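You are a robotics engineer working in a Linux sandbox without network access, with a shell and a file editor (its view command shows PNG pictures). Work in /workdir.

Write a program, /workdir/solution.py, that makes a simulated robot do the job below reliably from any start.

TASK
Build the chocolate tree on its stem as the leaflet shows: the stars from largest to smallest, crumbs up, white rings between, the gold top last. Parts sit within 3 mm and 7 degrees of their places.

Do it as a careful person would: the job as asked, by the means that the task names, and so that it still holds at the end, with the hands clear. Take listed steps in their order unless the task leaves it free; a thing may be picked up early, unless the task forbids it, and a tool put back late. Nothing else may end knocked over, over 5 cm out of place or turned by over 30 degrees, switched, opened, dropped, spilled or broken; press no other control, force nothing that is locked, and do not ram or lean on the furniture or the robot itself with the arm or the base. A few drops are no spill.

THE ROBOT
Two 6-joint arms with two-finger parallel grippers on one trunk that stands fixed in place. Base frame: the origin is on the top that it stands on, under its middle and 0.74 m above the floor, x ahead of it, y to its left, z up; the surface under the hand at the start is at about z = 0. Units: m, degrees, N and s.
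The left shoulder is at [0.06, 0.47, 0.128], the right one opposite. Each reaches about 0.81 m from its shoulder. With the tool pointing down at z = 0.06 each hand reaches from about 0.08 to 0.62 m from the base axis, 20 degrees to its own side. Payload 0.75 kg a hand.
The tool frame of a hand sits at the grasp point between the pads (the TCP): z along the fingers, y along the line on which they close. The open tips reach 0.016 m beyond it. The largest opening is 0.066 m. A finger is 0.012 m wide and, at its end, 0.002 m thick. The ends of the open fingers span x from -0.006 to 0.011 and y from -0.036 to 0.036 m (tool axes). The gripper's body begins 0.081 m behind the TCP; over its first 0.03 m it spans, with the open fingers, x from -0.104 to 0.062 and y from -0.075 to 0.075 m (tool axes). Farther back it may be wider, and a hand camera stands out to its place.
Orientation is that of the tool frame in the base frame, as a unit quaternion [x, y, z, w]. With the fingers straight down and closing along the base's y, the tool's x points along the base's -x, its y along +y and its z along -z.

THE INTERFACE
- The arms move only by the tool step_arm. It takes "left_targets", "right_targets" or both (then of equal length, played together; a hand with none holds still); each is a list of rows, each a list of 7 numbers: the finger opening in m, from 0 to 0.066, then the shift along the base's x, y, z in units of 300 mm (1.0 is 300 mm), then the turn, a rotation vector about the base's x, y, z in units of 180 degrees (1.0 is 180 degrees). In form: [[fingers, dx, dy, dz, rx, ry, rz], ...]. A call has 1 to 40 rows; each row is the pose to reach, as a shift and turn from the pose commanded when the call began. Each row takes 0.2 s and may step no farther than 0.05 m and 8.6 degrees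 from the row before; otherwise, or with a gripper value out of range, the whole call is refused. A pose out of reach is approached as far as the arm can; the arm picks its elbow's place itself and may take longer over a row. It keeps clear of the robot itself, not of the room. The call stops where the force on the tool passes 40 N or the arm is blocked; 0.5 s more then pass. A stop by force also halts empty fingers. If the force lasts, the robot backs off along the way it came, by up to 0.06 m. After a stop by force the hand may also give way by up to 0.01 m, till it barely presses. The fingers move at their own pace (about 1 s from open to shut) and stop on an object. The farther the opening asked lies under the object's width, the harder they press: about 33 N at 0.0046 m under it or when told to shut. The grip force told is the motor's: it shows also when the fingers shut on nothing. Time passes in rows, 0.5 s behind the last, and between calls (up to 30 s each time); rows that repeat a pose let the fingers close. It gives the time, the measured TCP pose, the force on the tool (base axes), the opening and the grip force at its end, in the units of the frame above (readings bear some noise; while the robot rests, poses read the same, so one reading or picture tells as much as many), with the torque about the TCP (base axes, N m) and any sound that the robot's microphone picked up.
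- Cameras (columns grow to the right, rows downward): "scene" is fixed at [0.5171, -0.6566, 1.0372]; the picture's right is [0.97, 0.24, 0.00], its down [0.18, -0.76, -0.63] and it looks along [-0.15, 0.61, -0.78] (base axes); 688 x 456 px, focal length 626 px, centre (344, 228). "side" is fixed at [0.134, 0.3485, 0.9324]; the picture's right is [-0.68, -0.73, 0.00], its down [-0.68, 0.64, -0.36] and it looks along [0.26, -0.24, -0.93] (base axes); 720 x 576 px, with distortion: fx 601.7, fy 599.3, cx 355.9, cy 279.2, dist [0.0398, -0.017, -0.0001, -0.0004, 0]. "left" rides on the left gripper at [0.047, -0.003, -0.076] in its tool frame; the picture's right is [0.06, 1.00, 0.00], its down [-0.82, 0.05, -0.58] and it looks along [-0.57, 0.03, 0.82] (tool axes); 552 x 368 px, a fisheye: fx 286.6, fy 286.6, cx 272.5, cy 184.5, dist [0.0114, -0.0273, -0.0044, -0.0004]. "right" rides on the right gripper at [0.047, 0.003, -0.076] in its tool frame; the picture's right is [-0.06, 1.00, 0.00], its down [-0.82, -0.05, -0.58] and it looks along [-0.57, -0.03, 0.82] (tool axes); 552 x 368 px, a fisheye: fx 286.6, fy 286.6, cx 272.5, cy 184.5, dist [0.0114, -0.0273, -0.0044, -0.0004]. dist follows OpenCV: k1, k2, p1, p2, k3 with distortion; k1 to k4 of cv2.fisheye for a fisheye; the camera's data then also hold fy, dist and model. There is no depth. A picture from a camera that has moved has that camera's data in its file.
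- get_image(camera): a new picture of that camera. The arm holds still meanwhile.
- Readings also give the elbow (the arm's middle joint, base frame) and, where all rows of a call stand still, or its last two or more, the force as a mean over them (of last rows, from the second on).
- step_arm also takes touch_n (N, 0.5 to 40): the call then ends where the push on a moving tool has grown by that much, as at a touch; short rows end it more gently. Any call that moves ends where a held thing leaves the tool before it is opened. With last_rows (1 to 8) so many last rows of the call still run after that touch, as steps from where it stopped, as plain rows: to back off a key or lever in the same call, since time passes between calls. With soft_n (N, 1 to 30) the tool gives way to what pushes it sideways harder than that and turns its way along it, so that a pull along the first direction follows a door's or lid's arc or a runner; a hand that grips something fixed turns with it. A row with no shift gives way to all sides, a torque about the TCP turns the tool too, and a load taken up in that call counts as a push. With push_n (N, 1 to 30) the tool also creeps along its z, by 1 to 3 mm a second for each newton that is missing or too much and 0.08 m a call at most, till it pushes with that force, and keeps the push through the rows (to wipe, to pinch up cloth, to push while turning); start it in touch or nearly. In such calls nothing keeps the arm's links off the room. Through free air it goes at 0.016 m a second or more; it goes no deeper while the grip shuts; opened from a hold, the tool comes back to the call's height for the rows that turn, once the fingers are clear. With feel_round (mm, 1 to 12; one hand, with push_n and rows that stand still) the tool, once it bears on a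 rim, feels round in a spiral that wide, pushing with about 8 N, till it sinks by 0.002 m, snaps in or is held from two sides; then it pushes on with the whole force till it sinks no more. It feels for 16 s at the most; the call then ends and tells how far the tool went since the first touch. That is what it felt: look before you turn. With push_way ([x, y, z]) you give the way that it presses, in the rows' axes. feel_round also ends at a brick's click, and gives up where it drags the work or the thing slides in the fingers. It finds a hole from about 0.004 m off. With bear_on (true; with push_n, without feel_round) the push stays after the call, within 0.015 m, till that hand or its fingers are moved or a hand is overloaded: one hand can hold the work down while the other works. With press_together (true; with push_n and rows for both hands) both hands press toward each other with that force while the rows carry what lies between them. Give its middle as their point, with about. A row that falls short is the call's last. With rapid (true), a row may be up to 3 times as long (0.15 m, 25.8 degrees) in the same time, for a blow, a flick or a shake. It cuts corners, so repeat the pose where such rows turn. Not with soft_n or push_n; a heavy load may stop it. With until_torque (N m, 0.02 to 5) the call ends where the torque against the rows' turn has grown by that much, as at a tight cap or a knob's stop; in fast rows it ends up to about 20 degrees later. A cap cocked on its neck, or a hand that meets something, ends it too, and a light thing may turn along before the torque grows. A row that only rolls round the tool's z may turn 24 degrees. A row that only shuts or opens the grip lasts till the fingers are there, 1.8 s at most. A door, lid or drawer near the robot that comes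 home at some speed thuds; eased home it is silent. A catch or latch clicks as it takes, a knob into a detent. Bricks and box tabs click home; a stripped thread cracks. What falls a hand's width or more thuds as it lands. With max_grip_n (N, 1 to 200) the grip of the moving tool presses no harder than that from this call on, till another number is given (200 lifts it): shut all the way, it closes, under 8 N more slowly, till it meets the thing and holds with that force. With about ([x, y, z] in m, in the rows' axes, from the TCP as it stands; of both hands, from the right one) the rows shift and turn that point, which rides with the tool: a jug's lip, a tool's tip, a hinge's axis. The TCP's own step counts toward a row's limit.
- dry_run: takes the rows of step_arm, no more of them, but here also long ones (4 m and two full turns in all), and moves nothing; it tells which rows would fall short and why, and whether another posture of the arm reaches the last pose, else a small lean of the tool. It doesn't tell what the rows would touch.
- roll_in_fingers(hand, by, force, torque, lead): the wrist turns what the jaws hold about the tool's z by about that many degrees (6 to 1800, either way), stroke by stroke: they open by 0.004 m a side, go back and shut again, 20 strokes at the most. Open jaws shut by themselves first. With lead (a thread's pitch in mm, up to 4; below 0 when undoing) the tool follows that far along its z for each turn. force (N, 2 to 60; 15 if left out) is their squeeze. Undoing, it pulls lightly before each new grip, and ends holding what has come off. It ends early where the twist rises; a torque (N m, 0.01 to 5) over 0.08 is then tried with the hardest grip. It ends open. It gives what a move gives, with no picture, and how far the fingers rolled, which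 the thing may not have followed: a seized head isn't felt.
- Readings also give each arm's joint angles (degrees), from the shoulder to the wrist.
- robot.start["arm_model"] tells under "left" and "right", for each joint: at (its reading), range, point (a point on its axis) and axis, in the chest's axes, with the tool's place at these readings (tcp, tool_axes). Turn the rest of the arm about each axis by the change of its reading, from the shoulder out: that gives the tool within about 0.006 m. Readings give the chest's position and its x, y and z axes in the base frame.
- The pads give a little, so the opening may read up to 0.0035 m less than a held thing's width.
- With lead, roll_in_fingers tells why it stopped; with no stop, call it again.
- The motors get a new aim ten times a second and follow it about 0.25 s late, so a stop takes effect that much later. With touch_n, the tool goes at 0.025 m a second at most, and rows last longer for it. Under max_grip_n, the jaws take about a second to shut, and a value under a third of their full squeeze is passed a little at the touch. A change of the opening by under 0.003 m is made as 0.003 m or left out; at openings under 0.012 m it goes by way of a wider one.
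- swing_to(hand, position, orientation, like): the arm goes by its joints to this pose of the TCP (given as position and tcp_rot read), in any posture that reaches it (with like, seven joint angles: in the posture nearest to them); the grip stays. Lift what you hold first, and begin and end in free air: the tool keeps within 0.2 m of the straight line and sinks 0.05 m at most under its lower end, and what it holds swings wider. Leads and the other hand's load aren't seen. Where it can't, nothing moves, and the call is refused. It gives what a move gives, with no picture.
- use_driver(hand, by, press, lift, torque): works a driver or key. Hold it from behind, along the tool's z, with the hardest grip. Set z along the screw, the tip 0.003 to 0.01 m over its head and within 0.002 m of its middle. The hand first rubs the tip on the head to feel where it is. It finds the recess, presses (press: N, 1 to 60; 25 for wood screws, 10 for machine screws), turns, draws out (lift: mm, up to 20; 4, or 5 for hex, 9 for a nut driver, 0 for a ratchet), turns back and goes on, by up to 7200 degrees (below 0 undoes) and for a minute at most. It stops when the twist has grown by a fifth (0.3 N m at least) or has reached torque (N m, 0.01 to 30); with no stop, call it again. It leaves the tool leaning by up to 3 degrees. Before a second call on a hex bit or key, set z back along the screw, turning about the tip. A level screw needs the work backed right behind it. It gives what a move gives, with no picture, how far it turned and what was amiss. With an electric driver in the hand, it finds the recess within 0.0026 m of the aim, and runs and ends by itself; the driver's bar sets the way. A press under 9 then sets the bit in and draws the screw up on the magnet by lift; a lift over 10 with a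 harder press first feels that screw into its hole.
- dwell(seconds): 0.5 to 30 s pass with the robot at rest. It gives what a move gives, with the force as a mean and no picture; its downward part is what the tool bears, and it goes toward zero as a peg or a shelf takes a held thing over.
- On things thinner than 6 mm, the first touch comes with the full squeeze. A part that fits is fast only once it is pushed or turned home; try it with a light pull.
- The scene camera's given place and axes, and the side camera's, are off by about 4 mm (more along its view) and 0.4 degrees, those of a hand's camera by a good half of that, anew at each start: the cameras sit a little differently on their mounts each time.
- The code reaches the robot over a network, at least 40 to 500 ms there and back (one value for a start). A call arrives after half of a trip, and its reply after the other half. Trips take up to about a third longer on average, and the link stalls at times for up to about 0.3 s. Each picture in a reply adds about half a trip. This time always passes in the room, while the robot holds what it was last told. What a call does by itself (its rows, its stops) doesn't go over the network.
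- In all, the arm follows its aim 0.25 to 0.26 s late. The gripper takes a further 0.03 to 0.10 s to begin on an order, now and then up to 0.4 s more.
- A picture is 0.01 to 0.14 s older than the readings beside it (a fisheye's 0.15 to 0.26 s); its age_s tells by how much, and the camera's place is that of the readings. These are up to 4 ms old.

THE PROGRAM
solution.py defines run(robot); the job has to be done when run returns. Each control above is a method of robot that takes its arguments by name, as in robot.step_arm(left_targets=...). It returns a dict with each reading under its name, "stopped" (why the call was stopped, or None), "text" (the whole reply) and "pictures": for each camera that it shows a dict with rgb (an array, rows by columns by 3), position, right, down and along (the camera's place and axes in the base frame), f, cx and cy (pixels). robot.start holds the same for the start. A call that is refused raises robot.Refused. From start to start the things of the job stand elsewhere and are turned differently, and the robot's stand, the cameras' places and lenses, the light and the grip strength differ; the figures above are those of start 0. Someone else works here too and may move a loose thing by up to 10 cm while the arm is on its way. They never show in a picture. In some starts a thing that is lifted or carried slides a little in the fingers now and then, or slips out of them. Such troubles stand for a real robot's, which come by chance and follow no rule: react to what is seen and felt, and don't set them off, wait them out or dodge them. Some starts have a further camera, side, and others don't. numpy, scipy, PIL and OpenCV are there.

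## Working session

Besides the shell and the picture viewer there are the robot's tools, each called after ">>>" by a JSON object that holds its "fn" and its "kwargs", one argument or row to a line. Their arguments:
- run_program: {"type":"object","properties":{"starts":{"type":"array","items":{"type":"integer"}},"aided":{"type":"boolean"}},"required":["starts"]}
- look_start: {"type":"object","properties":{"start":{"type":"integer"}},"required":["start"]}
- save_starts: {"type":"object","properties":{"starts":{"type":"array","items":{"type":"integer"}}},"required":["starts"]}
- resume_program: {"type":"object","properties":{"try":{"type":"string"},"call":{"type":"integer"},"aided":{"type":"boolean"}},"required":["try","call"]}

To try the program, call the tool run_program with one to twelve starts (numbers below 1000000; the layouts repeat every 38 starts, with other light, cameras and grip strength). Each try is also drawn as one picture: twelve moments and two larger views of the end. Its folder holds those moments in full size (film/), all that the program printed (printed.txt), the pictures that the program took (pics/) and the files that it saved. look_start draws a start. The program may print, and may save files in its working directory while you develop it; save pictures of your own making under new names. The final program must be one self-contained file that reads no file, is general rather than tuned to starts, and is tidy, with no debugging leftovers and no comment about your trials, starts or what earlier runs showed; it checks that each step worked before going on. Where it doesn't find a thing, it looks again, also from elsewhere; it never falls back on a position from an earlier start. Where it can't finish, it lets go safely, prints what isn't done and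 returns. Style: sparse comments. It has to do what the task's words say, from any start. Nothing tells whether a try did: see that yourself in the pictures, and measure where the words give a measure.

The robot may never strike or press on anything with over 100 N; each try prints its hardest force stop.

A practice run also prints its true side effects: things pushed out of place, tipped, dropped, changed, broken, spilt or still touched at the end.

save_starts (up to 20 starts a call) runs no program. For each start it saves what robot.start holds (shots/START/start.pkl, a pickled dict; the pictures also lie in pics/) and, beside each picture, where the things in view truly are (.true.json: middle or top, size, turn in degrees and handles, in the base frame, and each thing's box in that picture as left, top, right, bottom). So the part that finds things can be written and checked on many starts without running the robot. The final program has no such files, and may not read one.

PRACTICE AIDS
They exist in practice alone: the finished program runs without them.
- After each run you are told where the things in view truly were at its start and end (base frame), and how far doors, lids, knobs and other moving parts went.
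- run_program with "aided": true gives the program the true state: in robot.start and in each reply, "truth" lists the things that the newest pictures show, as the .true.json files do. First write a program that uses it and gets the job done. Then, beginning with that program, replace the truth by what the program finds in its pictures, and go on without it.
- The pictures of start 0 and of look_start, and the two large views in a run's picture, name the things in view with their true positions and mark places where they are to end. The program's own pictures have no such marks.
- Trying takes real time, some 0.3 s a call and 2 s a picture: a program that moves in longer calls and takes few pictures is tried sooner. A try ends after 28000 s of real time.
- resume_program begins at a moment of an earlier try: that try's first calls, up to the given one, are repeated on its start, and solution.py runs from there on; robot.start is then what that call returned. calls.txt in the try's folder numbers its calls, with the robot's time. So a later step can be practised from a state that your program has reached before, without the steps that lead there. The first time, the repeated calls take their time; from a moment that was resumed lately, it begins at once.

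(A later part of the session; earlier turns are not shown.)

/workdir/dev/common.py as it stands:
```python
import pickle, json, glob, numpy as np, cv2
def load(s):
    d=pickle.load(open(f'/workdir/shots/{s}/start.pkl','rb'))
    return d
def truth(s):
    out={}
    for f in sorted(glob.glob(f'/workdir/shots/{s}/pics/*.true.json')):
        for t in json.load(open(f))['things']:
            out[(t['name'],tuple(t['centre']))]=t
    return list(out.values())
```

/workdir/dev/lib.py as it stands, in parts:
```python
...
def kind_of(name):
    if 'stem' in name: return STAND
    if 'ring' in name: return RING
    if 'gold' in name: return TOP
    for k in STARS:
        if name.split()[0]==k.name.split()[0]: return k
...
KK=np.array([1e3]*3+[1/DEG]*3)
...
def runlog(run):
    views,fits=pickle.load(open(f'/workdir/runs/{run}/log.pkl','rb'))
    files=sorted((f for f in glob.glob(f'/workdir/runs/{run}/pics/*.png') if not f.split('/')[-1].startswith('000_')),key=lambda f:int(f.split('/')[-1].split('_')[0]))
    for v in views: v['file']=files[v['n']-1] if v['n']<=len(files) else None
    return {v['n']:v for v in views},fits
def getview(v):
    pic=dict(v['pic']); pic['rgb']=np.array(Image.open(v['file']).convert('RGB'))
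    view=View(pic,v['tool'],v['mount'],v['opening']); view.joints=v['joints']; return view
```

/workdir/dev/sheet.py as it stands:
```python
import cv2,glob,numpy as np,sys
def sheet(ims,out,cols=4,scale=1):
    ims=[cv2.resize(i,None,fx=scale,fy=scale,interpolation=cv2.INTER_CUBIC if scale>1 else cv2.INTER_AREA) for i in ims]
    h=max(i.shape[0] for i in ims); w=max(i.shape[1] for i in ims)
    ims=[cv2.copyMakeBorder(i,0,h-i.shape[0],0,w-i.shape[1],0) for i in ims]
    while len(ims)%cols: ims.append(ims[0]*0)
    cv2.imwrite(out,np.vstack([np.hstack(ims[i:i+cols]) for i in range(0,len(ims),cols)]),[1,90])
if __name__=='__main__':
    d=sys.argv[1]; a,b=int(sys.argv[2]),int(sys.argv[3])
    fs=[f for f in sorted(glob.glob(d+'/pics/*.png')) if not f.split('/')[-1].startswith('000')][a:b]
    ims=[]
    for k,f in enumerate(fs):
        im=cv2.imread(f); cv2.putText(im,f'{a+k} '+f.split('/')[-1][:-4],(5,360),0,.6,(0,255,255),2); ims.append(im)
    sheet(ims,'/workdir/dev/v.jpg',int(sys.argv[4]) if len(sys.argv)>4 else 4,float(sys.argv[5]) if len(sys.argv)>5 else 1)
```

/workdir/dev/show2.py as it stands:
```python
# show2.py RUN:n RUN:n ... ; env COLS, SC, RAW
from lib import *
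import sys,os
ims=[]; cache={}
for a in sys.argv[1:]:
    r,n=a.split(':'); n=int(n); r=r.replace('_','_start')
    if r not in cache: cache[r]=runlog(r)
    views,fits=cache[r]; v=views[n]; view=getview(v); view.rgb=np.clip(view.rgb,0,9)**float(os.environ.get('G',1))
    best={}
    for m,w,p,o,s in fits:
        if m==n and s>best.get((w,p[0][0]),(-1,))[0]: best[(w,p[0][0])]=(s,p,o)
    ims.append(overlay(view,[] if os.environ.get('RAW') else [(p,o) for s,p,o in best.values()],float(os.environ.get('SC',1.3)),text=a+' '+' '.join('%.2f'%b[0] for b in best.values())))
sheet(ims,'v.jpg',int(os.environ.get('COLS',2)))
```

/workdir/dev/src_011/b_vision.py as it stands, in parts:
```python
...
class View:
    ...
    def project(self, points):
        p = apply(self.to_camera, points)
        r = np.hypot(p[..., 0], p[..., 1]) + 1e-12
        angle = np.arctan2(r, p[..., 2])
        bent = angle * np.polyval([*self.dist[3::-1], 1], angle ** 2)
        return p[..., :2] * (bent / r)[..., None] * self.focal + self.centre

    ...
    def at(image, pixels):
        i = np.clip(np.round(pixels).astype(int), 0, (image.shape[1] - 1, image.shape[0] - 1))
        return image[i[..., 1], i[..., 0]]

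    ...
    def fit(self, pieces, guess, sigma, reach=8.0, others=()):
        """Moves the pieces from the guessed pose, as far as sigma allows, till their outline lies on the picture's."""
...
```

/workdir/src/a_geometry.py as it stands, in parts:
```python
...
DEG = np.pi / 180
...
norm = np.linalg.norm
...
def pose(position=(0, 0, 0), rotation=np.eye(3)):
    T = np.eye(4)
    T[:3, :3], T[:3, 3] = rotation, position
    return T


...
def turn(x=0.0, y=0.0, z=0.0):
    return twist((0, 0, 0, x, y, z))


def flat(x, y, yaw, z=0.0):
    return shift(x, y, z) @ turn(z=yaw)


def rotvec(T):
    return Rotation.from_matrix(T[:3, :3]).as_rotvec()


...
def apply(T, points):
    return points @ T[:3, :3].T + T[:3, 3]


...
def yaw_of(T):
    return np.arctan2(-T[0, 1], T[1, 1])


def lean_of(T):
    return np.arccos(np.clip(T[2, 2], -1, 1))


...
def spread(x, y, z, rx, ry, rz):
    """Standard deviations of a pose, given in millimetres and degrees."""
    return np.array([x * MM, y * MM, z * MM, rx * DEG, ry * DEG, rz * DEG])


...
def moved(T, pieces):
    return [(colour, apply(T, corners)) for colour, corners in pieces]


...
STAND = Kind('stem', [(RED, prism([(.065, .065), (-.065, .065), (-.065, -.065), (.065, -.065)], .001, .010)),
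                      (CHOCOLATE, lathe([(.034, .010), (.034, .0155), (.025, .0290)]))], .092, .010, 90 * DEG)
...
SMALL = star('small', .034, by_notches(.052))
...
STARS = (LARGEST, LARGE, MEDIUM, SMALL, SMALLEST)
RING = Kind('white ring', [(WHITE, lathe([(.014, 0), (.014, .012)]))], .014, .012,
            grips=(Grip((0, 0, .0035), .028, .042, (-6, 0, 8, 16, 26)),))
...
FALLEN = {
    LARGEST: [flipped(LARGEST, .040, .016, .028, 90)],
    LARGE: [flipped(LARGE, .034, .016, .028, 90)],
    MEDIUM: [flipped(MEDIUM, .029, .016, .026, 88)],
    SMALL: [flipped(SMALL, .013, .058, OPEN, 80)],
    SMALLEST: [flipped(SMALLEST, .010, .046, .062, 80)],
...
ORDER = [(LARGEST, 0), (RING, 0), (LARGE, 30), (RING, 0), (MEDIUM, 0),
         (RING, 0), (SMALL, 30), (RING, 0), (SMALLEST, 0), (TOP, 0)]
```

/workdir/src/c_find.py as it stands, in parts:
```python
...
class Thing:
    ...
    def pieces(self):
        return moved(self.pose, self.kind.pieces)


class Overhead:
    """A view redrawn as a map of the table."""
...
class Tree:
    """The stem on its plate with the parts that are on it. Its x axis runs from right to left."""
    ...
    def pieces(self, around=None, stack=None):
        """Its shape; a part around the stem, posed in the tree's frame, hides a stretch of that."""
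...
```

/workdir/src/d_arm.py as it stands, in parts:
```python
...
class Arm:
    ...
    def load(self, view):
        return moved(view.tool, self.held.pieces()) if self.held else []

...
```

View /workdir/dev/v.jpg

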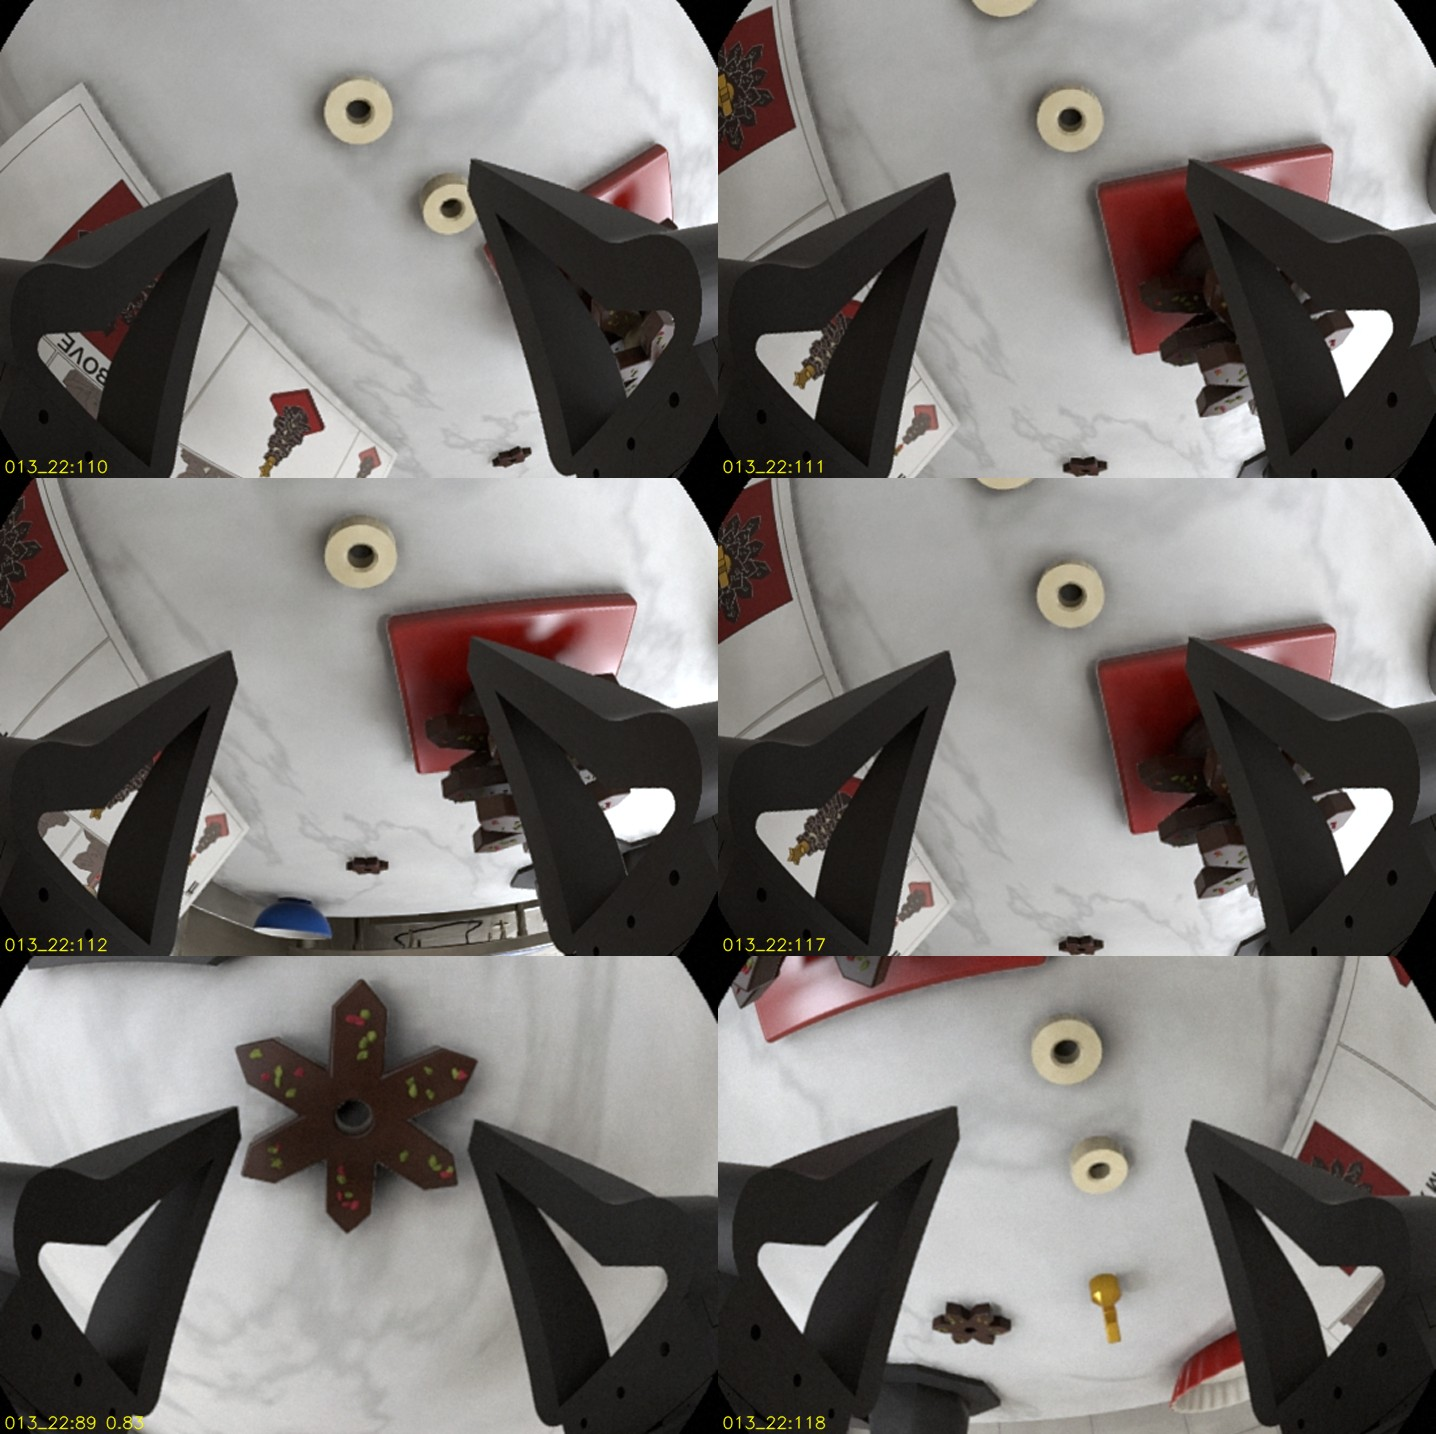

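```bash
cd /workdir/dev; cat > t13.py <<'EOF'
from lib import *
import sys,time
def hole(view,T):
    a=np.arange(12)*30*DEG
    def ringv(r): return view.at(cv2.GaussianBlur(view.rgb,(0,0),.5)[...,0],view.project(apply(T,np.c_[r*np.cos(a),r*np.sin(a),a*0+.012])))
    return np.median(ringv(.003))/np.median(ringv(.0095))
def hyp(view,kind,c,others):
    o=Overhead(view,c,.06); out=None
    for guesses in o.guesses(kind):
        if norm(guesses[0][:2,3]-c[:2])>.025: continue
        reach = 3 + view.focal[0] * .005 / norm(guesses[0][:3, 3] - view.eye); yaw = 12 if kind.period else .01
        best = max((view.fit(kind.pieces, guess, spread(6, 6, 3, .4, .4, yaw), reach, others) for guess in guesses),key=lambda fit: fit.score)
        if out is None or best.score>out[0].score: out=(best,view.fit(kind.pieces, best.pose, spread(6, 6, 8, 12, 12, yaw), reach, others))
    return out
rows=[]
for r in sys.argv[2:]:
    views,fits=runlog(r); fitted={f[0] for f in fits}
    for n,v in views.items():
        if v['held'] or v['tree'] is None or not v['file']: continue
        eye=(v['tool']@v['mount'])[:3,3]
        if eye[2]>.2 and n%5: continue
        view=None
        for t in v['truth'] or []:
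            k=kind_of(t['name'])
            if not k or k is STAND or t['centre'][2]>.03: continue
            c=np.array(t['centre']); d=c-eye
            if norm(d[:2])>-1.2*d[2] or (eye[2]<.2 and norm(d)>.2): continue
            if n in fitted: continue
            view=view or getview(v); px=view.project(c)
            if view.at(view.blocked,px): continue
            tree=Tree(); tree.pose=v['tree']; others=moved(tree.pose,STAND.pieces) if norm(c[:2]-tree.pose[:2,3])<.13 else []
            u=hyp(view,k,c,others); fl=[hyp(view,f,c,others) for f in FALLEN[k]] if k not in STARS else []
            rows.append(dict(r=r,n=n,k=k.name,tilt=t['tilt'],d=norm(d),up=u[0].score if u else -1,asl=u[1].score if u else -1,lean=lean_of(u[1].pose)/DEG if u else 0,
              fal=max([f[0].score for f in fl if f],default=-1),hole=hole(view,u[0].pose) if u and k is RING else -1,pts=u[0].points if u else 0))
pickle.dump(rows,open(sys.argv[1],'wb'))
EOF
ls ../runs | grep -E '^01[0-3]_' > /tmp/rl; (timeout 560 python3 t13.py r1.pkl $(sed -n '1~2p' /tmp/rl) &  timeout 560 python3 t13.py r2.pkl $(sed -n '2~2p' /tmp/rl); wait); ls -la r1.pkl r2.pkl
```

```text
Traceback (most recent call last):
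Traceback (most recent call last):
  File "/workdir/dev/t13.py", line 17, in <module>
    views,fits=runlog(r); fitted={f[0] for f in fits}
               ~~~~~~^^^
  File "/workdir/dev/lib.py", line 31, in runlog
    views,fits=pickle.load(open(f'/workdir/runs/{run}/log.pkl','rb'))
                           ~~~~^^^^^^^^^^^^^^^^^^^^^^^^^^^^^^^^^^^^^
FileNotFoundError: [Errno 2] No such file or directory: '/workdir/runs/010_start2/log.pkl'
  File "/workdir/dev/t13.py", line 17, in <module>
    views,fits=runlog(r); fitted={f[0] for f in fits}
               ~~~~~~^^^
  File "/workdir/dev/lib.py", line 31, in runlog
    views,fits=pickle.load(open(f'/workdir/runs/{run}/log.pkl','rb'))
                           ~~~~^^^^^^^^^^^^^^^^^^^^^^^^^^^^^^^^^^^^^
FileNotFoundError: [Errno 2] No such file or directory: '/workdir/runs/010_start5/log.pkl'
ls: cannot access 'r1.pkl': No such file or directory
ls: cannot access 'r2.pkl': No such file or directory
```

```bash
cd /workdir/dev; ls ../runs/01[1-3]_*/log.pkl | cut -d/ -f3 > /tmp/rl; export OMP_NUM_THREADS=1 OPENBLAS_NUM_THREADS=1; (timeout 560 python3 t13.py r1.pkl $(sed -n '1~2p' /tmp/rl) &  timeout 560 python3 t13.py r2.pkl $(sed -n '2~2p' /tmp/rl); wait); ls -la r1.pkl r2.pkl; cat > t14.py <<'EOF'
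import pickle,numpy as np
rows=pickle.load(open('r1.pkl','rb'))+pickle.load(open('r2.pkl','rb'))
np.set_printoptions(suppress=True,precision=2,linewidth=200)
for kn in ('ring','top','star'):
  for close in (True,False):
    for up in (True,False):
        R=[r for r in rows if r['k'].endswith(kn) and (r['d']<.21)==close and (not 20<r['tilt']<160)==up]
        if not R: continue
        print(kn,'close' if close else 'far','upright' if up else 'fallen',len(R))
        P=(0,1,5,50,95,99,100)
        for key,f in (('up',lambda r:r['up']),('asl-up',lambda r:r['asl']-r['up']),('fal',lambda r:r['fal']),('fal-up',lambda r:r['fal']-r['up']),('hole',lambda r:r['hole'])):
            v=[f(r) for r in R if key in ('up','fal') or r['up']>0]
            if v and (kn!='star' or key in('up','asl-up')) and (kn=='ring' or key!='hole'): print('   ',key,len(v),np.percentile(v,P))
EOF
python3 t14.py
```

```text
-rw-r--r-- 1 agent agent 59455 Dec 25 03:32 r1.pkl
-rw-r--r-- 1 agent agent 54716 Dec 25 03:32 r2.pkl
ring close upright 119
    up 119 [-1.    0.19  0.75  0.94  1.    1.    1.  ]
    asl-up 118 [-0.07 -0.05 -0.02  0.    0.21  0.26  0.93]
    fal 119 [0.24 0.27 0.29 0.36 0.66 0.88 0.97]
    fal-up 118 [-0.76 -0.73 -0.7  -0.53 -0.25 -0.03  0.25]
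    hole 118 [0.11 0.15 0.18 0.25 0.4  0.47 1.39]
ring close fallen 3
    up 3 [-1.   -0.98 -0.88  0.15  0.25  0.26  0.27]
    asl-up 2 [0.05 0.05 0.05 0.05 0.06 0.06 0.06]
    fal 3 [1. 1. 1. 1. 1. 1. 1.]
    fal-up 2 [0.73 0.74 0.74 0.79 0.84 0.85 0.85]
    hole 2 [1.08 1.08 1.08 1.13 1.18 1.18 1.18]
ring far upright 330
    up 330 [-1.   -1.    0.62  0.83  1.    1.    1.  ]
    asl-up 319 [-0.16 -0.11 -0.05  0.    0.11  0.2   0.3 ]
    fal 330 [-1.   -1.    0.44  0.78  0.94  0.96  1.  ]
    fal-up 319 [-0.64 -0.6  -0.5  -0.03  0.14  0.19  0.28]
    hole 319 [0.1  0.2  0.25 0.4  0.53 0.6  0.94]
ring far fallen 3
    up 3 [-1.   -0.97 -0.87  0.3   0.44  0.45  0.45]
    asl-up 2 [0.   0.   0.   0.04 0.07 0.07 0.07]
    fal 3 [0.89 0.9  0.9  0.96 1.   1.   1.  ]
    fal-up 2 [0.44 0.44 0.45 0.57 0.69 0.7  0.7 ]
    hole 2 [1.   1.   1.01 1.08 1.16 1.16 1.16]
top close upright 32
    up 32 [0.9  0.91 0.94 0.98 1.   1.   1.  ]
    asl-up 32 [-0.06 -0.05 -0.04 -0.    0.01  0.02  0.02]
    fal 32 [0.34 0.34 0.37 0.45 0.62 0.69 0.69]
    fal-up 32 [-0.65 -0.65 -0.62 -0.54 -0.33 -0.25 -0.25]
top close fallen 4
    up 4 [-1.   -0.96 -0.82  0.24  0.39  0.41  0.41]
    asl-up 3 [0.04 0.05 0.07 0.28 0.38 0.39 0.39]
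    fal 4 [-1.   -0.94 -0.72  0.88  0.92  0.93  0.93]
    fal-up 3 [0.51 0.51 0.52 0.59 0.66 0.67 0.67]
top far upright 43
    up 43 [-1.   -1.    0.92  1.    1.    1.    1.  ]
    asl-up 41 [-0.06 -0.06 -0.05  0.    0.03  0.07  0.08]
    fal 43 [-1.   -1.    0.36  0.62  1.    1.    1.  ]
    fal-up 41 [-0.63 -0.62 -0.58 -0.33  0.    0.    0.  ]
top far fallen 26
    up 26 [-1.   -1.   -1.    0.39  0.86  0.94  0.95]
    asl-up 23 [-0.09 -0.07 -0.03  0.09  0.24  0.33  0.35]
    fal 26 [-1.   -1.   -0.53  0.95  1.    1.    1.  ]
    fal-up 23 [0.05 0.06 0.11 0.53 0.63 0.64 0.65]
star close upright 146
    up 146 [-1.   -1.    0.74  0.9   0.99  1.    1.  ]
    asl-up 141 [-0.02 -0.02 -0.01  0.    0.06  0.19  0.32]
star far upright 323
    up 323 [-1.   -1.    0.63  0.98  1.    1.    1.  ]
    asl-up 310 [-0.03 -0.02 -0.01  0.    0.02  0.12  0.29]
```

```bash
cd /workdir/runs; sed -n '/^  721 TEST plan/,/TROUBLE/p' 013_start19/log.txt | cut -c1-200; sed -n '/^  499 TEST plan/,/TROUBLE/p' 013_start20/log.txt | cut -c1-200;  sed -n '/^  294 TEST plan/,/TROUBLE/p' 013_start21/log.txt | cut -c1-200; sed -n '/^ 1102 TEST plan/,/TROUBLE/p' 013_start21/log.txt | cut -c1-200; for s in 24 25 26; do echo == $s; grep -h "TEST\|TROUBLE\|PLAN\|Error\|STRAI\|TRUTH" 013_start$s/log.txt | awk '/TEST drop/{p=8} p>0{print;p--;next} /TROUBLE|REPLAN|FALLEN/' | cut -c1-150 | head -60; done; cd ../dev; python3 -c "
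import pickle
rows=pickle.load(open('r1.pkl','rb'))+pickle.load(open('r2.pkl','rb'))
for r in rows:
    if r['k'].endswith('star') and r['up']>0 and r['asl']-r['up']>.1: print(r['r'],r['n'],r['k'],r['tilt'],'%.2f %.2f %.2f %.0f'%(r['d'],r['up'],r['asl'],r['lean']))"
```

```text
  721 TEST plan 5.542516073933915 right [ 115.9 -267.6   21.1  126.4  -60.2   64.5]
  754 TROUBLE call 271 the gold top is no longer in its place
  499 TEST plan 8.464732480627756 right [ 101.   -90.4   21.1 -105.6   92.  -131.1]
  528 TROUBLE call 194 the gold top is no longer in its place
  294 TEST plan 4.739216013893701 right [ 143.6   57.9   20.2  -21.7 -138.3   -8.9]
  333    settle [-1.  -0.   1.1  0.4 -0.2  0.4]
  333    #31 take_hold c4 n80 s1.00 [ 0.2 -2.5  2.2 -0.  -0.  -0.9]
  336    settle [ 1.  -0.2 -1.7 -0.1  0.1 -0.3]
  336    #32 take_hold c4 n90 s0.94 [ 0.1 -0.   0.3 -0.  -0.  -0.1]
  338    grip 0.044 0.0441 0.0 [ 0.1 -0.8 -2.9 -0.6  0.1 -0.2]
  344    sink True 4 [-1.3 -0.5 -2.2] F [-2.3 -7.1  4. ]
  346    grip 0.0 0.0206 32.6 [-0.7 -0.2 -0.8  0.2  0.1  0.2]
  348    #33 see_held c4 n137 s0.85 [-0.7 -0.9  1.9 -0.   0.2 -0.1]
  348  held off nominal [ 0.7  0.4  4.   0.4  0.6 -0.1]
  353 TRUTH gold tree top [163. 139. 234.] 93.0 60
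  359 TRUTH gold tree top [146. 121. 172.] 72.0 52
  362 TRUTH gold tree top [124.  61. 163.] 72.0 52
  367    sink False 4 [-0.4 -0.1 97.6] F [-0.3  1.6  3.7]
  367 TEST release [ 119.7   61.5  118.3  -21.4    9.5 -101.9] mid [122.6  70.1 130.9] [(array([124.,  61., 132.]), 71.0, 53)]
  368 SOUND heard: thud, thud
  368 TRUTH gold tree top [110.  10.  17.] 99.0 76
  368    grip 0.066 0.0659 0.1 [-1.4 -0.2 -2.5  0.2  0.4 -0.3]
  377 TROUBLE call 145 the gold top is no longer in its place
 1102 TEST plan 6.5764128660066 left [413.3 -42.2  71.5 -12.2  91.2   7.6]
 1128    settle [-13.1  41.9  58.8 -16.3  14.2  63.2]
 1128    #98 take_hold c1 n150 s0.98 [ 2.1 -3.1  5.9 -0.1 -0.1  0.2]
 1128 TROUBLE call 423 the hand does not get down to the medium star
== 24
  218 TEST drop largest star 0.27 [265.6 271.9 199.1   0.1   0.3 -39.2]
  219 TRUTH largest chocolate star [262. 271.   6.] -99.0 0
  225 TROUBLE call 84 the largest star slipped out of the fingers
  278 PLAN call 112 largest star left 0.016 tilt 13 cost 0.7 [265.7 271.9] False 
  312 TRUTH largest chocolate star [258. 273.  39.] -99.0 1
  317 TRUTH largest chocolate star [330. 129. 202.] -69.0 1
  319 TRUTH largest chocolate star [323. 135. 180.] -68.0 1
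  346 TRUTH largest chocolate star [333. 131.  36.] -68.0 0
  367 TROUBLE call 158 the white ring is no longer in its place
  600 TEST drop white ring 0.27 [422.2 246.1 203.8   0.7   0.5 -57.5]
  602 TRUTH white chocolate ring [382. 228.   6.] 82.0 180
  608 TROUBLE call 289 the white ring slipped out of the fingers
  661 PLAN call 317 white ring left 0.028 tilt -6 cost 1.3 [384.4 230.9] False 
  699 TRUTH white chocolate ring [377. 230.  34.] 81.0 178
  706 TRUTH white chocolate ring [343. 189. 212.] -44.0 178
  712 TRUTH white chocolate ring [334. 182. 179.] -78.0 180
  714 TRUTH white chocolate ring [332. 131. 165.] -77.0 179
  984 TEST drop small star 0.87 [295.4 142.3 209.6   0.5  -1.1 -43.1]
  985 TRUTH medium chocolate star [335. 129.  81.] -130.0 0
  985 TRUTH small chocolate star [277. 204.  12.] 71.0 12
  991 TROUBLE call 488 the small star slipped out of the fingers
 1043 PLAN call 516 small star left 0.052 tilt 0 cost 7.0 [281.7 203.1] False 
 1065 TROUBLE call 521 the small star is no longer in its place
 1194 PLAN call 579 small star left 0.052 tilt -8 cost 9.3 [285.5 201.6] False 
 1221 TROUBLE call 584 the small star is no longer in its place
 1378 TROUBLE call 647 the small star is no longer in its place
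 1538 REPLAN False [281.2 201.3   7.6 -12.7  -5.8  10.7]
 1600 PLAN call 745 white ring right 0.028 tilt 2 cost 7.0 [358.   -8.6] [167.  127.    4.2  40.4  17.5 113.4] FALLEN
 1630 REPLAN False [359.2  -7.3   0.7   0.1   0.   53.1]
 1893 TEST drop gold top 0.49 [215.1 105.2 206.3  -0.2   0.  -80.8]
 1895 TRUTH gold tree top [211. 105.  26.] 101.0 0
 1902 TROUBLE call 888 the gold top slipped out of the fingers
 1954 PLAN call 916 gold top left 0.009 tilt 0 cost 2.0 [214.6 105. ] False 
 1989 TRUTH gold tree top [208. 110.  52.] 101.0 2
 1994 TRUTH gold tree top [319. 169. 224.] 111.0 1
 1998 TRUTH gold tree top [334. 129. 186.] 111.0 1
 2014 TRUTH gold tree top [335. 129. 158.] 111.0 0
== 25
  295 TROUBLE call 109 the white ring is no longer in its place
  410 TEST drop white ring 0.95 [170.   46.1 204.3  -0.6  -0.  -79.2]
  412 TRUTH white chocolate ring [170.  43.  47.] -132.0 0
  418 TROUBLE call 158 the white ring slipped out of the fingers
  484 PLAN call 186 white ring left 0.028 tilt -6 cost 0.2 [269.8 141.2] False 
  532 TRUTH white chocolate ring [138.  27. 205.] 74.0 2
  535 TRUTH white chocolate ring [132.  34. 182.] 75.0 1
  538 TRUTH white chocolate ring [168.   0. 167.] 74.0 1
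  568 TRUTH white chocolate ring [171.   1.  47.] 72.0 0
  614 TEST drop large star 0.22 [ 196.4 -152.5  203.5   -0.2   -0.1   47.7]
  616 TRUTH large chocolate star [ 194. -154.    6.] -73.0 0
  622 TROUBLE call 247 the large star slipped out of the fingers
  690 PLAN call 277 large star left 0.016 tilt 11 cost 0.2 [ 192.7 -154. ] False 
  739 TRUTH large chocolate star [164.   4. 206.] -50.0 1
  744 TRUTH large chocolate star [170.   3. 165.] -50.0 1
  778 TRUTH large chocolate star [171.   1.  59.] -51.0 0
  785 PLAN call 318 white ring right 0.028 tilt -6 cost 0.0 [311.3 -97.6] False 
 1000 TEST drop white ring 0.69 [205.1 -46.1 209.   -0.2  -1.1  83.8]
 1001 TRUTH white chocolate ring [ 271. -122.    6.] -137.0 180
 1008 TROUBLE call 422 the white ring slipped out of the fingers
 1076 PLAN call 452 white ring right 0.028 tilt -6 cost 0.2 [ 271.7 -120.2] False 
 1116 TRUTH white chocolate ring [ 268. -126.   34.] -137.0 179
 1122 TRUTH white chocolate ring [138. -24. 207.] -158.0 178
 1125 TRUTH white chocolate ring [132. -30. 179.] -158.0 180
 1127 TRUTH white chocolate ring [171.   2. 168.] -157.0 179
 1235 TROUBLE call 527 the white ring is out of reach
 1302 TROUBLE call 556 the white ring is out of reach
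 1374 TROUBLE call 585 the white ring is out of reach
 1448 TROUBLE call 614 the white ring is out of reach
 1524 TROUBLE call 643 the white ring is out of reach
 1601 TROUBLE call 672 the white ring is out of reach
 1673 TROUBLE call 701 the white ring is out of reach
 1768 TROUBLE call 735 the white ring is no longer in its place
 1830 TROUBLE call 762 the white ring is out of reach
 1902 TROUBLE call 791 the white ring is out of reach
 1978 TROUBLE call 820 the white ring is out of reach
 2049 TROUBLE call 849 the white ring is out of reach
 2121 TROUBLE call 878 the white ring is out of reach
 2193 TROUBLE call 907 the white ring is out of reach
== 26
  338 REPLAN False [ 286.5 -223.5   -0.8   -0.    -0.2   40.8]
  497 TEST drop medium star 0.33 [255.2 175.8 202.1   0.1  -0.1 -39.1]
  498 TRUTH medium chocolate star [250. 180.   6.] -98.0 0
  506 TROUBLE call 242 the medium star slipped out of the fingers
  564 PLAN call 270 medium star right 0.016 tilt 20 cost 1.6 [251.8 176.1] False 
  605 TRUTH medium chocolate star [280. -89. 214.] -87.0 2
  607 TRUTH medium chocolate star [279. -98. 188.] -87.0 1
  609 TRUTH medium chocolate star [274. -79. 164.] -87.0 1
  631 TRUTH medium chocolate star [276. -77.  82.] -88.0 0
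  792 TEST drop white ring 0.41 [291.8  50.6 208.6  -0.9  -0.4 -63. ]
  794 TRUTH white chocolate ring [237.   4.   6.] -85.0 0
  800 TROUBLE call 398 the white ring slipped out of the fingers
  858 PLAN call 426 white ring right 0.028 tilt -22 cost 8.5 [239.   -0.6] [ 99.9  61.6   5.6  10.9  67.1 170.8] FALLEN
  894 REPLAN False [242.7   2.7   5.2   0.   -0.   92.2]
  894 PLAN call 429 white ring right 0.028 tilt -6 cost 5.9 [242.7   2.7] False 
  928 TRUTH white chocolate ring [ 252. -110.  206.] -124.0 1
  956 TRUTH white chocolate ring [277. -77. 116.] -126.0 0
 1069 TEST drop gold top -0.32 [ 327.6 -315.5  110.8   -1.1    0.2  -12.7]
 1071 TRUTH gold tree top [ 333. -312.   26.] -13.0 0
 1081 TROUBLE call 521 the gold top slipped out of the fingers
 1141 PLAN call 551 gold top right 0.009 tilt 0 cost 0.9 [ 328.1 -315. ] False 
 1176 TRUTH gold tree top [ 286. -129.  229.] 91.0 2
 1183 TRUTH gold tree top [274. -77. 183.] 94.0 1
 1211 TRUTH gold tree top [277. -77. 158.] 93.0 0
013_start19 55 medium star 0 0.46 0.37 0.50 16
013_start20 10 small star 0 0.38 0.23 0.36 15
013_start24 140 small star 12 0.53 0.65 0.84 10
013_start24 165 small star 12 0.53 0.71 1.00 10
013_start24 184 small star 12 0.15 0.53 0.85 14
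013_start24 185 small star 12 0.16 0.54 0.79 13
```

```bash
cd /workdir/dev; python3 - <<'EOF'
from lib import *
for r,calls in (('013_start19',(271,)),('013_start20',(194,)),('013_start24',(521,584,647)),('013_start21',(423,))):
    views,fits=runlog(r)
    for n,v in views.items():
        if v['call'] in calls: print(r,n,v['call'],v['arm'],np.degrees(v['joints']).round(),v['tool'][:3,3])
EOF
sed -n '/^ 1538 REPLAN/,/^ 1600 PLAN/p' ../runs/013_start24/log.txt | cut -c1-160 | head -30; grep -h " map \|PLAN" ../runs/013_start24/log.txt | sed -n '12,30p' | cut -c1-330
```

```text
013_start19 62 271 right [ 69.  21.  98. -50.  56. 100.] [ 0.35 -0.07  0.1 ]
013_start20 46 194 right [ 77.  25.  93.  44.  29. -66.] [0.13 0.09 0.09]
013_start24 133 521 left [ 48.  -3. 121.   4.  52.  -5.] [0.28 0.2  0.09]
013_start24 150 584 left [ 50.  10. 105.   0.  73.  -0.] [0.29 0.2  0.09]
013_start24 167 647 left [ 47.  -7. 127.   4.  43.  -6.] [0.29 0.21 0.09]
013_start21 98 423 left [ 57.  61.  16.  -9. 108. -51.] [0.4  0.01 0.09]
 1538 REPLAN False [281.2 201.3   7.6 -12.7  -5.8  10.7]
 1538 PLAN call 710 small star left 0.052 tilt 0 cost 6.8 [281.2 201.3] False 
 1558    settle [-1.   1.1  1.3  0.  -0.3 -0. ]
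 1558    #186 take_hold c1 n253 s0.85 [-0.7  0.2  1.   0.6  0.1  0.2]
 1559    grip 0.066 0.066 0.0 [-0.1  0.1 -0.2 -0.   0.1 -0. ]
 1562    sink True 3 [-1.1 -1.4 -0.2] F [ 1.1 -2.3  4.4]
 1564    grip 0.0 0.0509 22.3 [-0.7  0.6 -0.5 -0.   0.3 -0.2]
 1566 TRUTH small chocolate star [275. 207.  43.] 71.0 11
 1566    #187 see_held c1 n234 s0.72 [ 1.3 -1.  -0.2  0.5 -0.4  1.1]
 1566  held off nominal [ 2.5  0.1 -0.1  1.2 -0.5  1.3]
 1572 TRUTH small chocolate star [301. 157. 207.] 22.0 2
 1574 TRUTH small chocolate star [294. 163. 179.] 21.0 1
 1574    #188 see_tree c2 n128 s0.98 [-0.4 -1.8  0.1 -0.5  0.7 -0.1]
 1574    #188 see_held c1 n202 s0.97 [-0.2  0.1  0.4 -0.2  0.1 -0. ]
 1574   part in tree [  45.8   26.9  174.2   -0.9   -0.1 -150. ] F [ 0.6 -0.8  5.1]
 1576 TRUTH small chocolate star [331. 128. 166.] 21.0 2
 1582    settle [ 0.1 -0.1  0.5 -0.1  0.1 -0. ]
 1582    #189 see_tree c2 n231 s0.84 [ 0.2  1.1 -0.5  0.1 -0.1 -0.1]
 1582    #189 see_held c1 n153 s0.95 [ 0.1 -0.1 -0.1 -0.1  0.1  0. ]
 1582   part in tree [  -1.1    0.3  154.9    0.3    0.2 -150. ] F [-0.3  0.6  2.6]
 1583    sink True 1 [-1.  -0.2  2.6] F [ 1.2 -1.1  4.1]
 1583    #190 see_tree c2 n245 s0.82 [-0.3 -0.1  0.   0.1  0.  -0. ]
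 1583    #190 see_held c1 n149 s0.96 [ 0.  -0.  -0.1 -0.   0.1 -0. ]
 1583   part in tree [   0.2    0.7  143.5    0.5    0.2 -150. ] F [ 1.2 -1.1  4.1]
 1586    sink True 2 [-0.8 -1.1  1.9] F [-0.9  0.1  4.7]
 1586    #191 see_tree c2 n261 s0.81 [ 0.1  0.1  0.1  0.  -0.  -0.1]
 1586    #191 see_held c1 n145 s0.94 [ 0.  -0.  -0.  -0.1  0.1 -0. ]
 1586   part in tree [  -0.9    1.1  122.2    0.9    0.2 -150.5] F [-0.9  0.1  4.7]
 1591    sink True 3 [-0.6 -0.6  0. ] F [ 1.6 -2.9  4.6]
 1591    #192 see_tree c2 n345 s0.68 [ 0.4 -0.1  0.8  0.4 -0.5 -0. ]
  749 PLAN call 360 medium star left 0.056 tilt -8 cost 2.0 [237.6 459.3] False 
  831 PLAN call 404 white ring left 0.028 tilt 16 cost 3.0 [386.  -54.4] False 
  894 PLAN call 440 small star right 0.052 tilt -8 cost 2.1 [ 265.3 -161.4] [210.   0.   0.   0.   0.  90.] 
  944 PLAN call 466 small star left 0.052 tilt -8 cost 0.0 [209.3   2.1] False 
 1043 map [('gold top', [402.0, -164.0, 0.0, 13.0]), ('white ring*', [360.0, -8.0, -1.0, 61.0]), ('small star', [282.0, 203.0, 4.0, 11.0]), ('smallest star', [492.0, 417.0, -1.0, 12.0])]
 1043 PLAN call 516 small star left 0.052 tilt 0 cost 7.0 [281.7 203.1] False 
 1118 map [('white ring*', [360.0, -8.0, -0.0, 62.0]), ('gold top', [402.0, -166.0, 1.0, 10.0]), ('smallest star', [492.0, 416.0, -0.0, 12.0]), ('small star', [283.0, 201.0, 1.0, 11.0])]
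 1194 map [('gold top', [402.0, -166.0, 1.0, 10.0]), ('white ring*', [360.0, -8.0, -0.0, 62.0]), ('smallest star', [492.0, 416.0, -0.0, 12.0]), ('small star', [285.0, 202.0, -0.0, 13.0])]
 1194 PLAN call 579 small star left 0.052 tilt -8 cost 9.3 [285.5 201.6] False 
 1274 map [('white ring*', [360.0, -8.0, -0.0, 60.0]), ('gold top', [402.0, -165.0, 0.0, 11.0]), ('smallest star', [492.0, 417.0, -0.0, 12.0]), ('small star', [282.0, 200.0, -1.0, 11.0])]
 1350 map [('gold top', [402.0, -165.0, 0.0, 11.0]), ('white ring*', [360.0, -8.0, -0.0, 60.0]), ('smallest star', [492.0, 417.0, -0.0, 12.0]), ('small star', [286.0, 210.0, 1.0, 12.0])]
 1350 PLAN call 642 small star left 0.052 tilt 8 cost 5.5 [285.5 209.6] False 
 1432 map [('white ring*', [359.0, -8.0, 0.0, 81.0]), ('gold top', [401.0, -164.0, 0.0, 10.0]), ('smallest star', [492.0, 417.0, -0.0, 12.0]), ('small star', [281.0, 203.0, 1.0, 12.0])]
 1509 map [('gold top', [401.0, -164.0, 0.0, 10.0]), ('white ring*', [358.0, -9.0, 0.0, 53.0]), ('smallest star', [492.0, 417.0, -0.0, 12.0]), ('small star', [281.0, 203.0, 1.0, 12.0])]
 1509 PLAN call 705 small star left 0.052 tilt 0 cost 9.6 [281.4 202.7] False 
 1538 REPLAN False [281.2 201.3   7.6 -12.7  -5.8  10.7]
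 1538 PLAN call 710 small star left 0.052 tilt 0 cost 6.8 [281.2 201.3] False 
 1600 PLAN call 745 white ring right 0.028 tilt 2 cost 7.0 [358.   -8.6] [167.  127.    4.2  40.4  17.5 113.4] FALLEN
 1630 REPLAN False [359.2  -7.3   0.7   0.1   0.   53.1]
```

```bash
cd /workdir/dev; RAW=1 G=1 SC=1.3 python3 show2.py 013_19:62 013_20:46 013_24:133 013_24:167 013_24:186 013_21:98
```

```text
(no output)
```

View /workdir/dev/v.jpg

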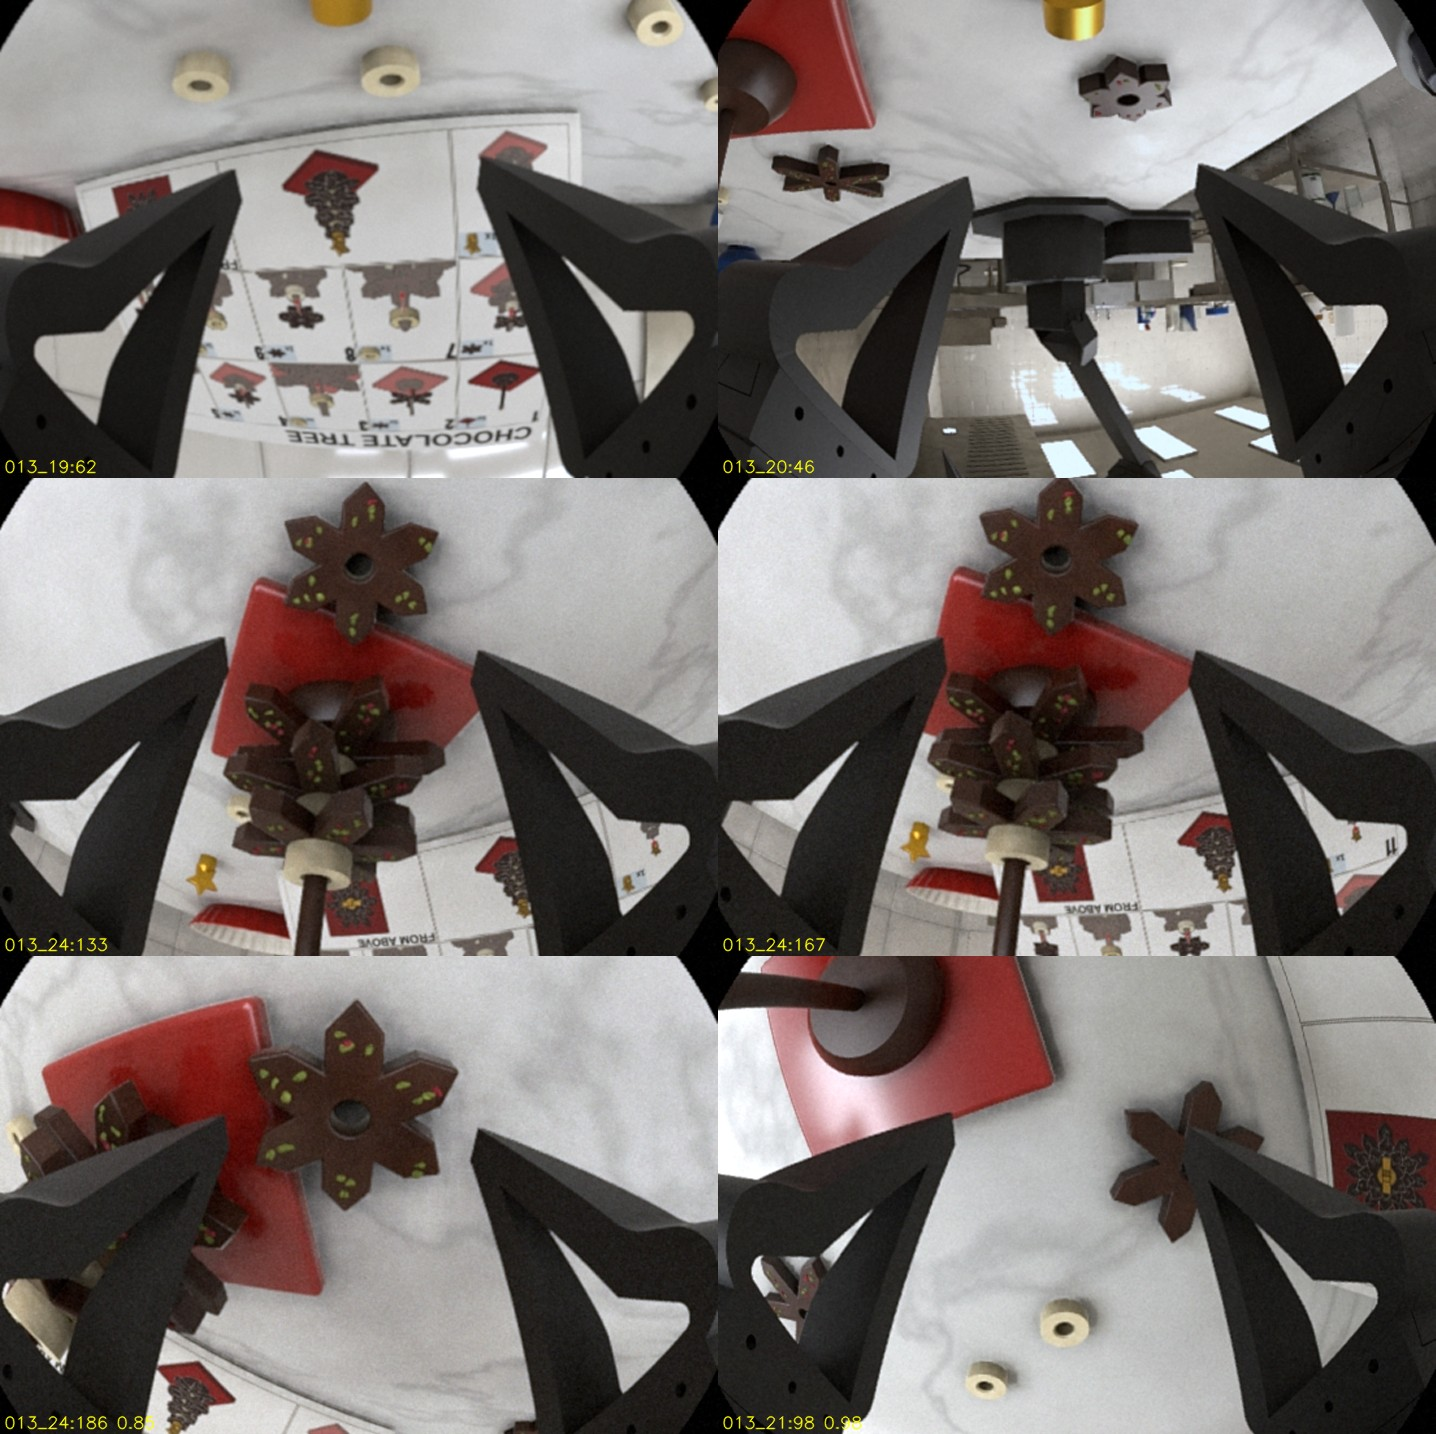

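```bash
cd /workdir/dev; cat > t15.py <<'EOF'
from lib import *
def p6(T): return np.round(np.r_[T[:3, 3], rotvec(T @ turn(z=-yaw_of(T)))[:2], yaw_of(T)] * KK)
views,fits=runlog('013_start24')
for n in (133,150,167,184,185):
    v=views[n]; view=getview(v); tree=Tree(); tree.pose=v['tree']; kinds={k.name:k for k,_ in ORDER}; tree.stack=[Thing(kinds[a],b) for a,b in v['stack']]
    o=Overhead(view,np.array([.281,.203]),.18); others=moved(tree.pose,tree.pieces())
    print(n,[p6(g[0]) for g in o.guesses(SMALL)])
    for g in [flat(.282,.203,11*DEG,.004)]+[g[0] for g in o.guesses(SMALL)]:
        reach = 3 + view.focal[0] * .005 / norm(g[:3, 3] - view.eye)
        f=view.fit(SMALL.pieces,g,spread(6,6,3,.4,.4,12),reach,others); a=view.fit(SMALL.pieces,f.pose,spread(6,6,8,12,12,12),reach,others)
        print('   ',round(f.score,2),p6(f.pose),round(a.score,2),p6(a.pose))
EOF
python3 t15.py
```

```text
133 []
    0.51 [281. 203.  10.  -0.  -0.  11.] 0.77 [281. 201.   7. -15.  -6.  10.]
150 [array([285., 201.,   0.,   0.,   0.,  15.])]
    0.56 [281. 203.   7.  -0.  -0.  12.] 0.81 [281. 202.   8. -11.  -4.  11.]
    0.56 [281. 203.   7.  -0.  -0.  12.] 0.81 [281. 202.   8. -11.  -4.  11.]
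167 []
    0.49 [281. 203.  10.  -0.  -0.  11.] 0.75 [281. 201.   7. -13.  -6.  11.]
184 [array([285., 201.,   0.,   0.,   0.,  15.])]
    0.53 [281. 203.   8.  -0.  -0.  12.] 0.85 [281. 201.   8. -13.  -6.  11.]
    0.53 [281. 202.   8.  -0.  -0.  12.] 0.85 [281. 201.   8. -13.  -6.  11.]
185 [array([285., 201.,   0.,   0.,   0.,  15.])]
    0.54 [281. 202.   7.  -0.  -0.  12.] 0.79 [282. 201.   7. -13.  -5.  11.]
    0.54 [282. 202.   6.  -0.  -0.  12.] 0.79 [282. 201.   7. -13.  -5.  11.]
```

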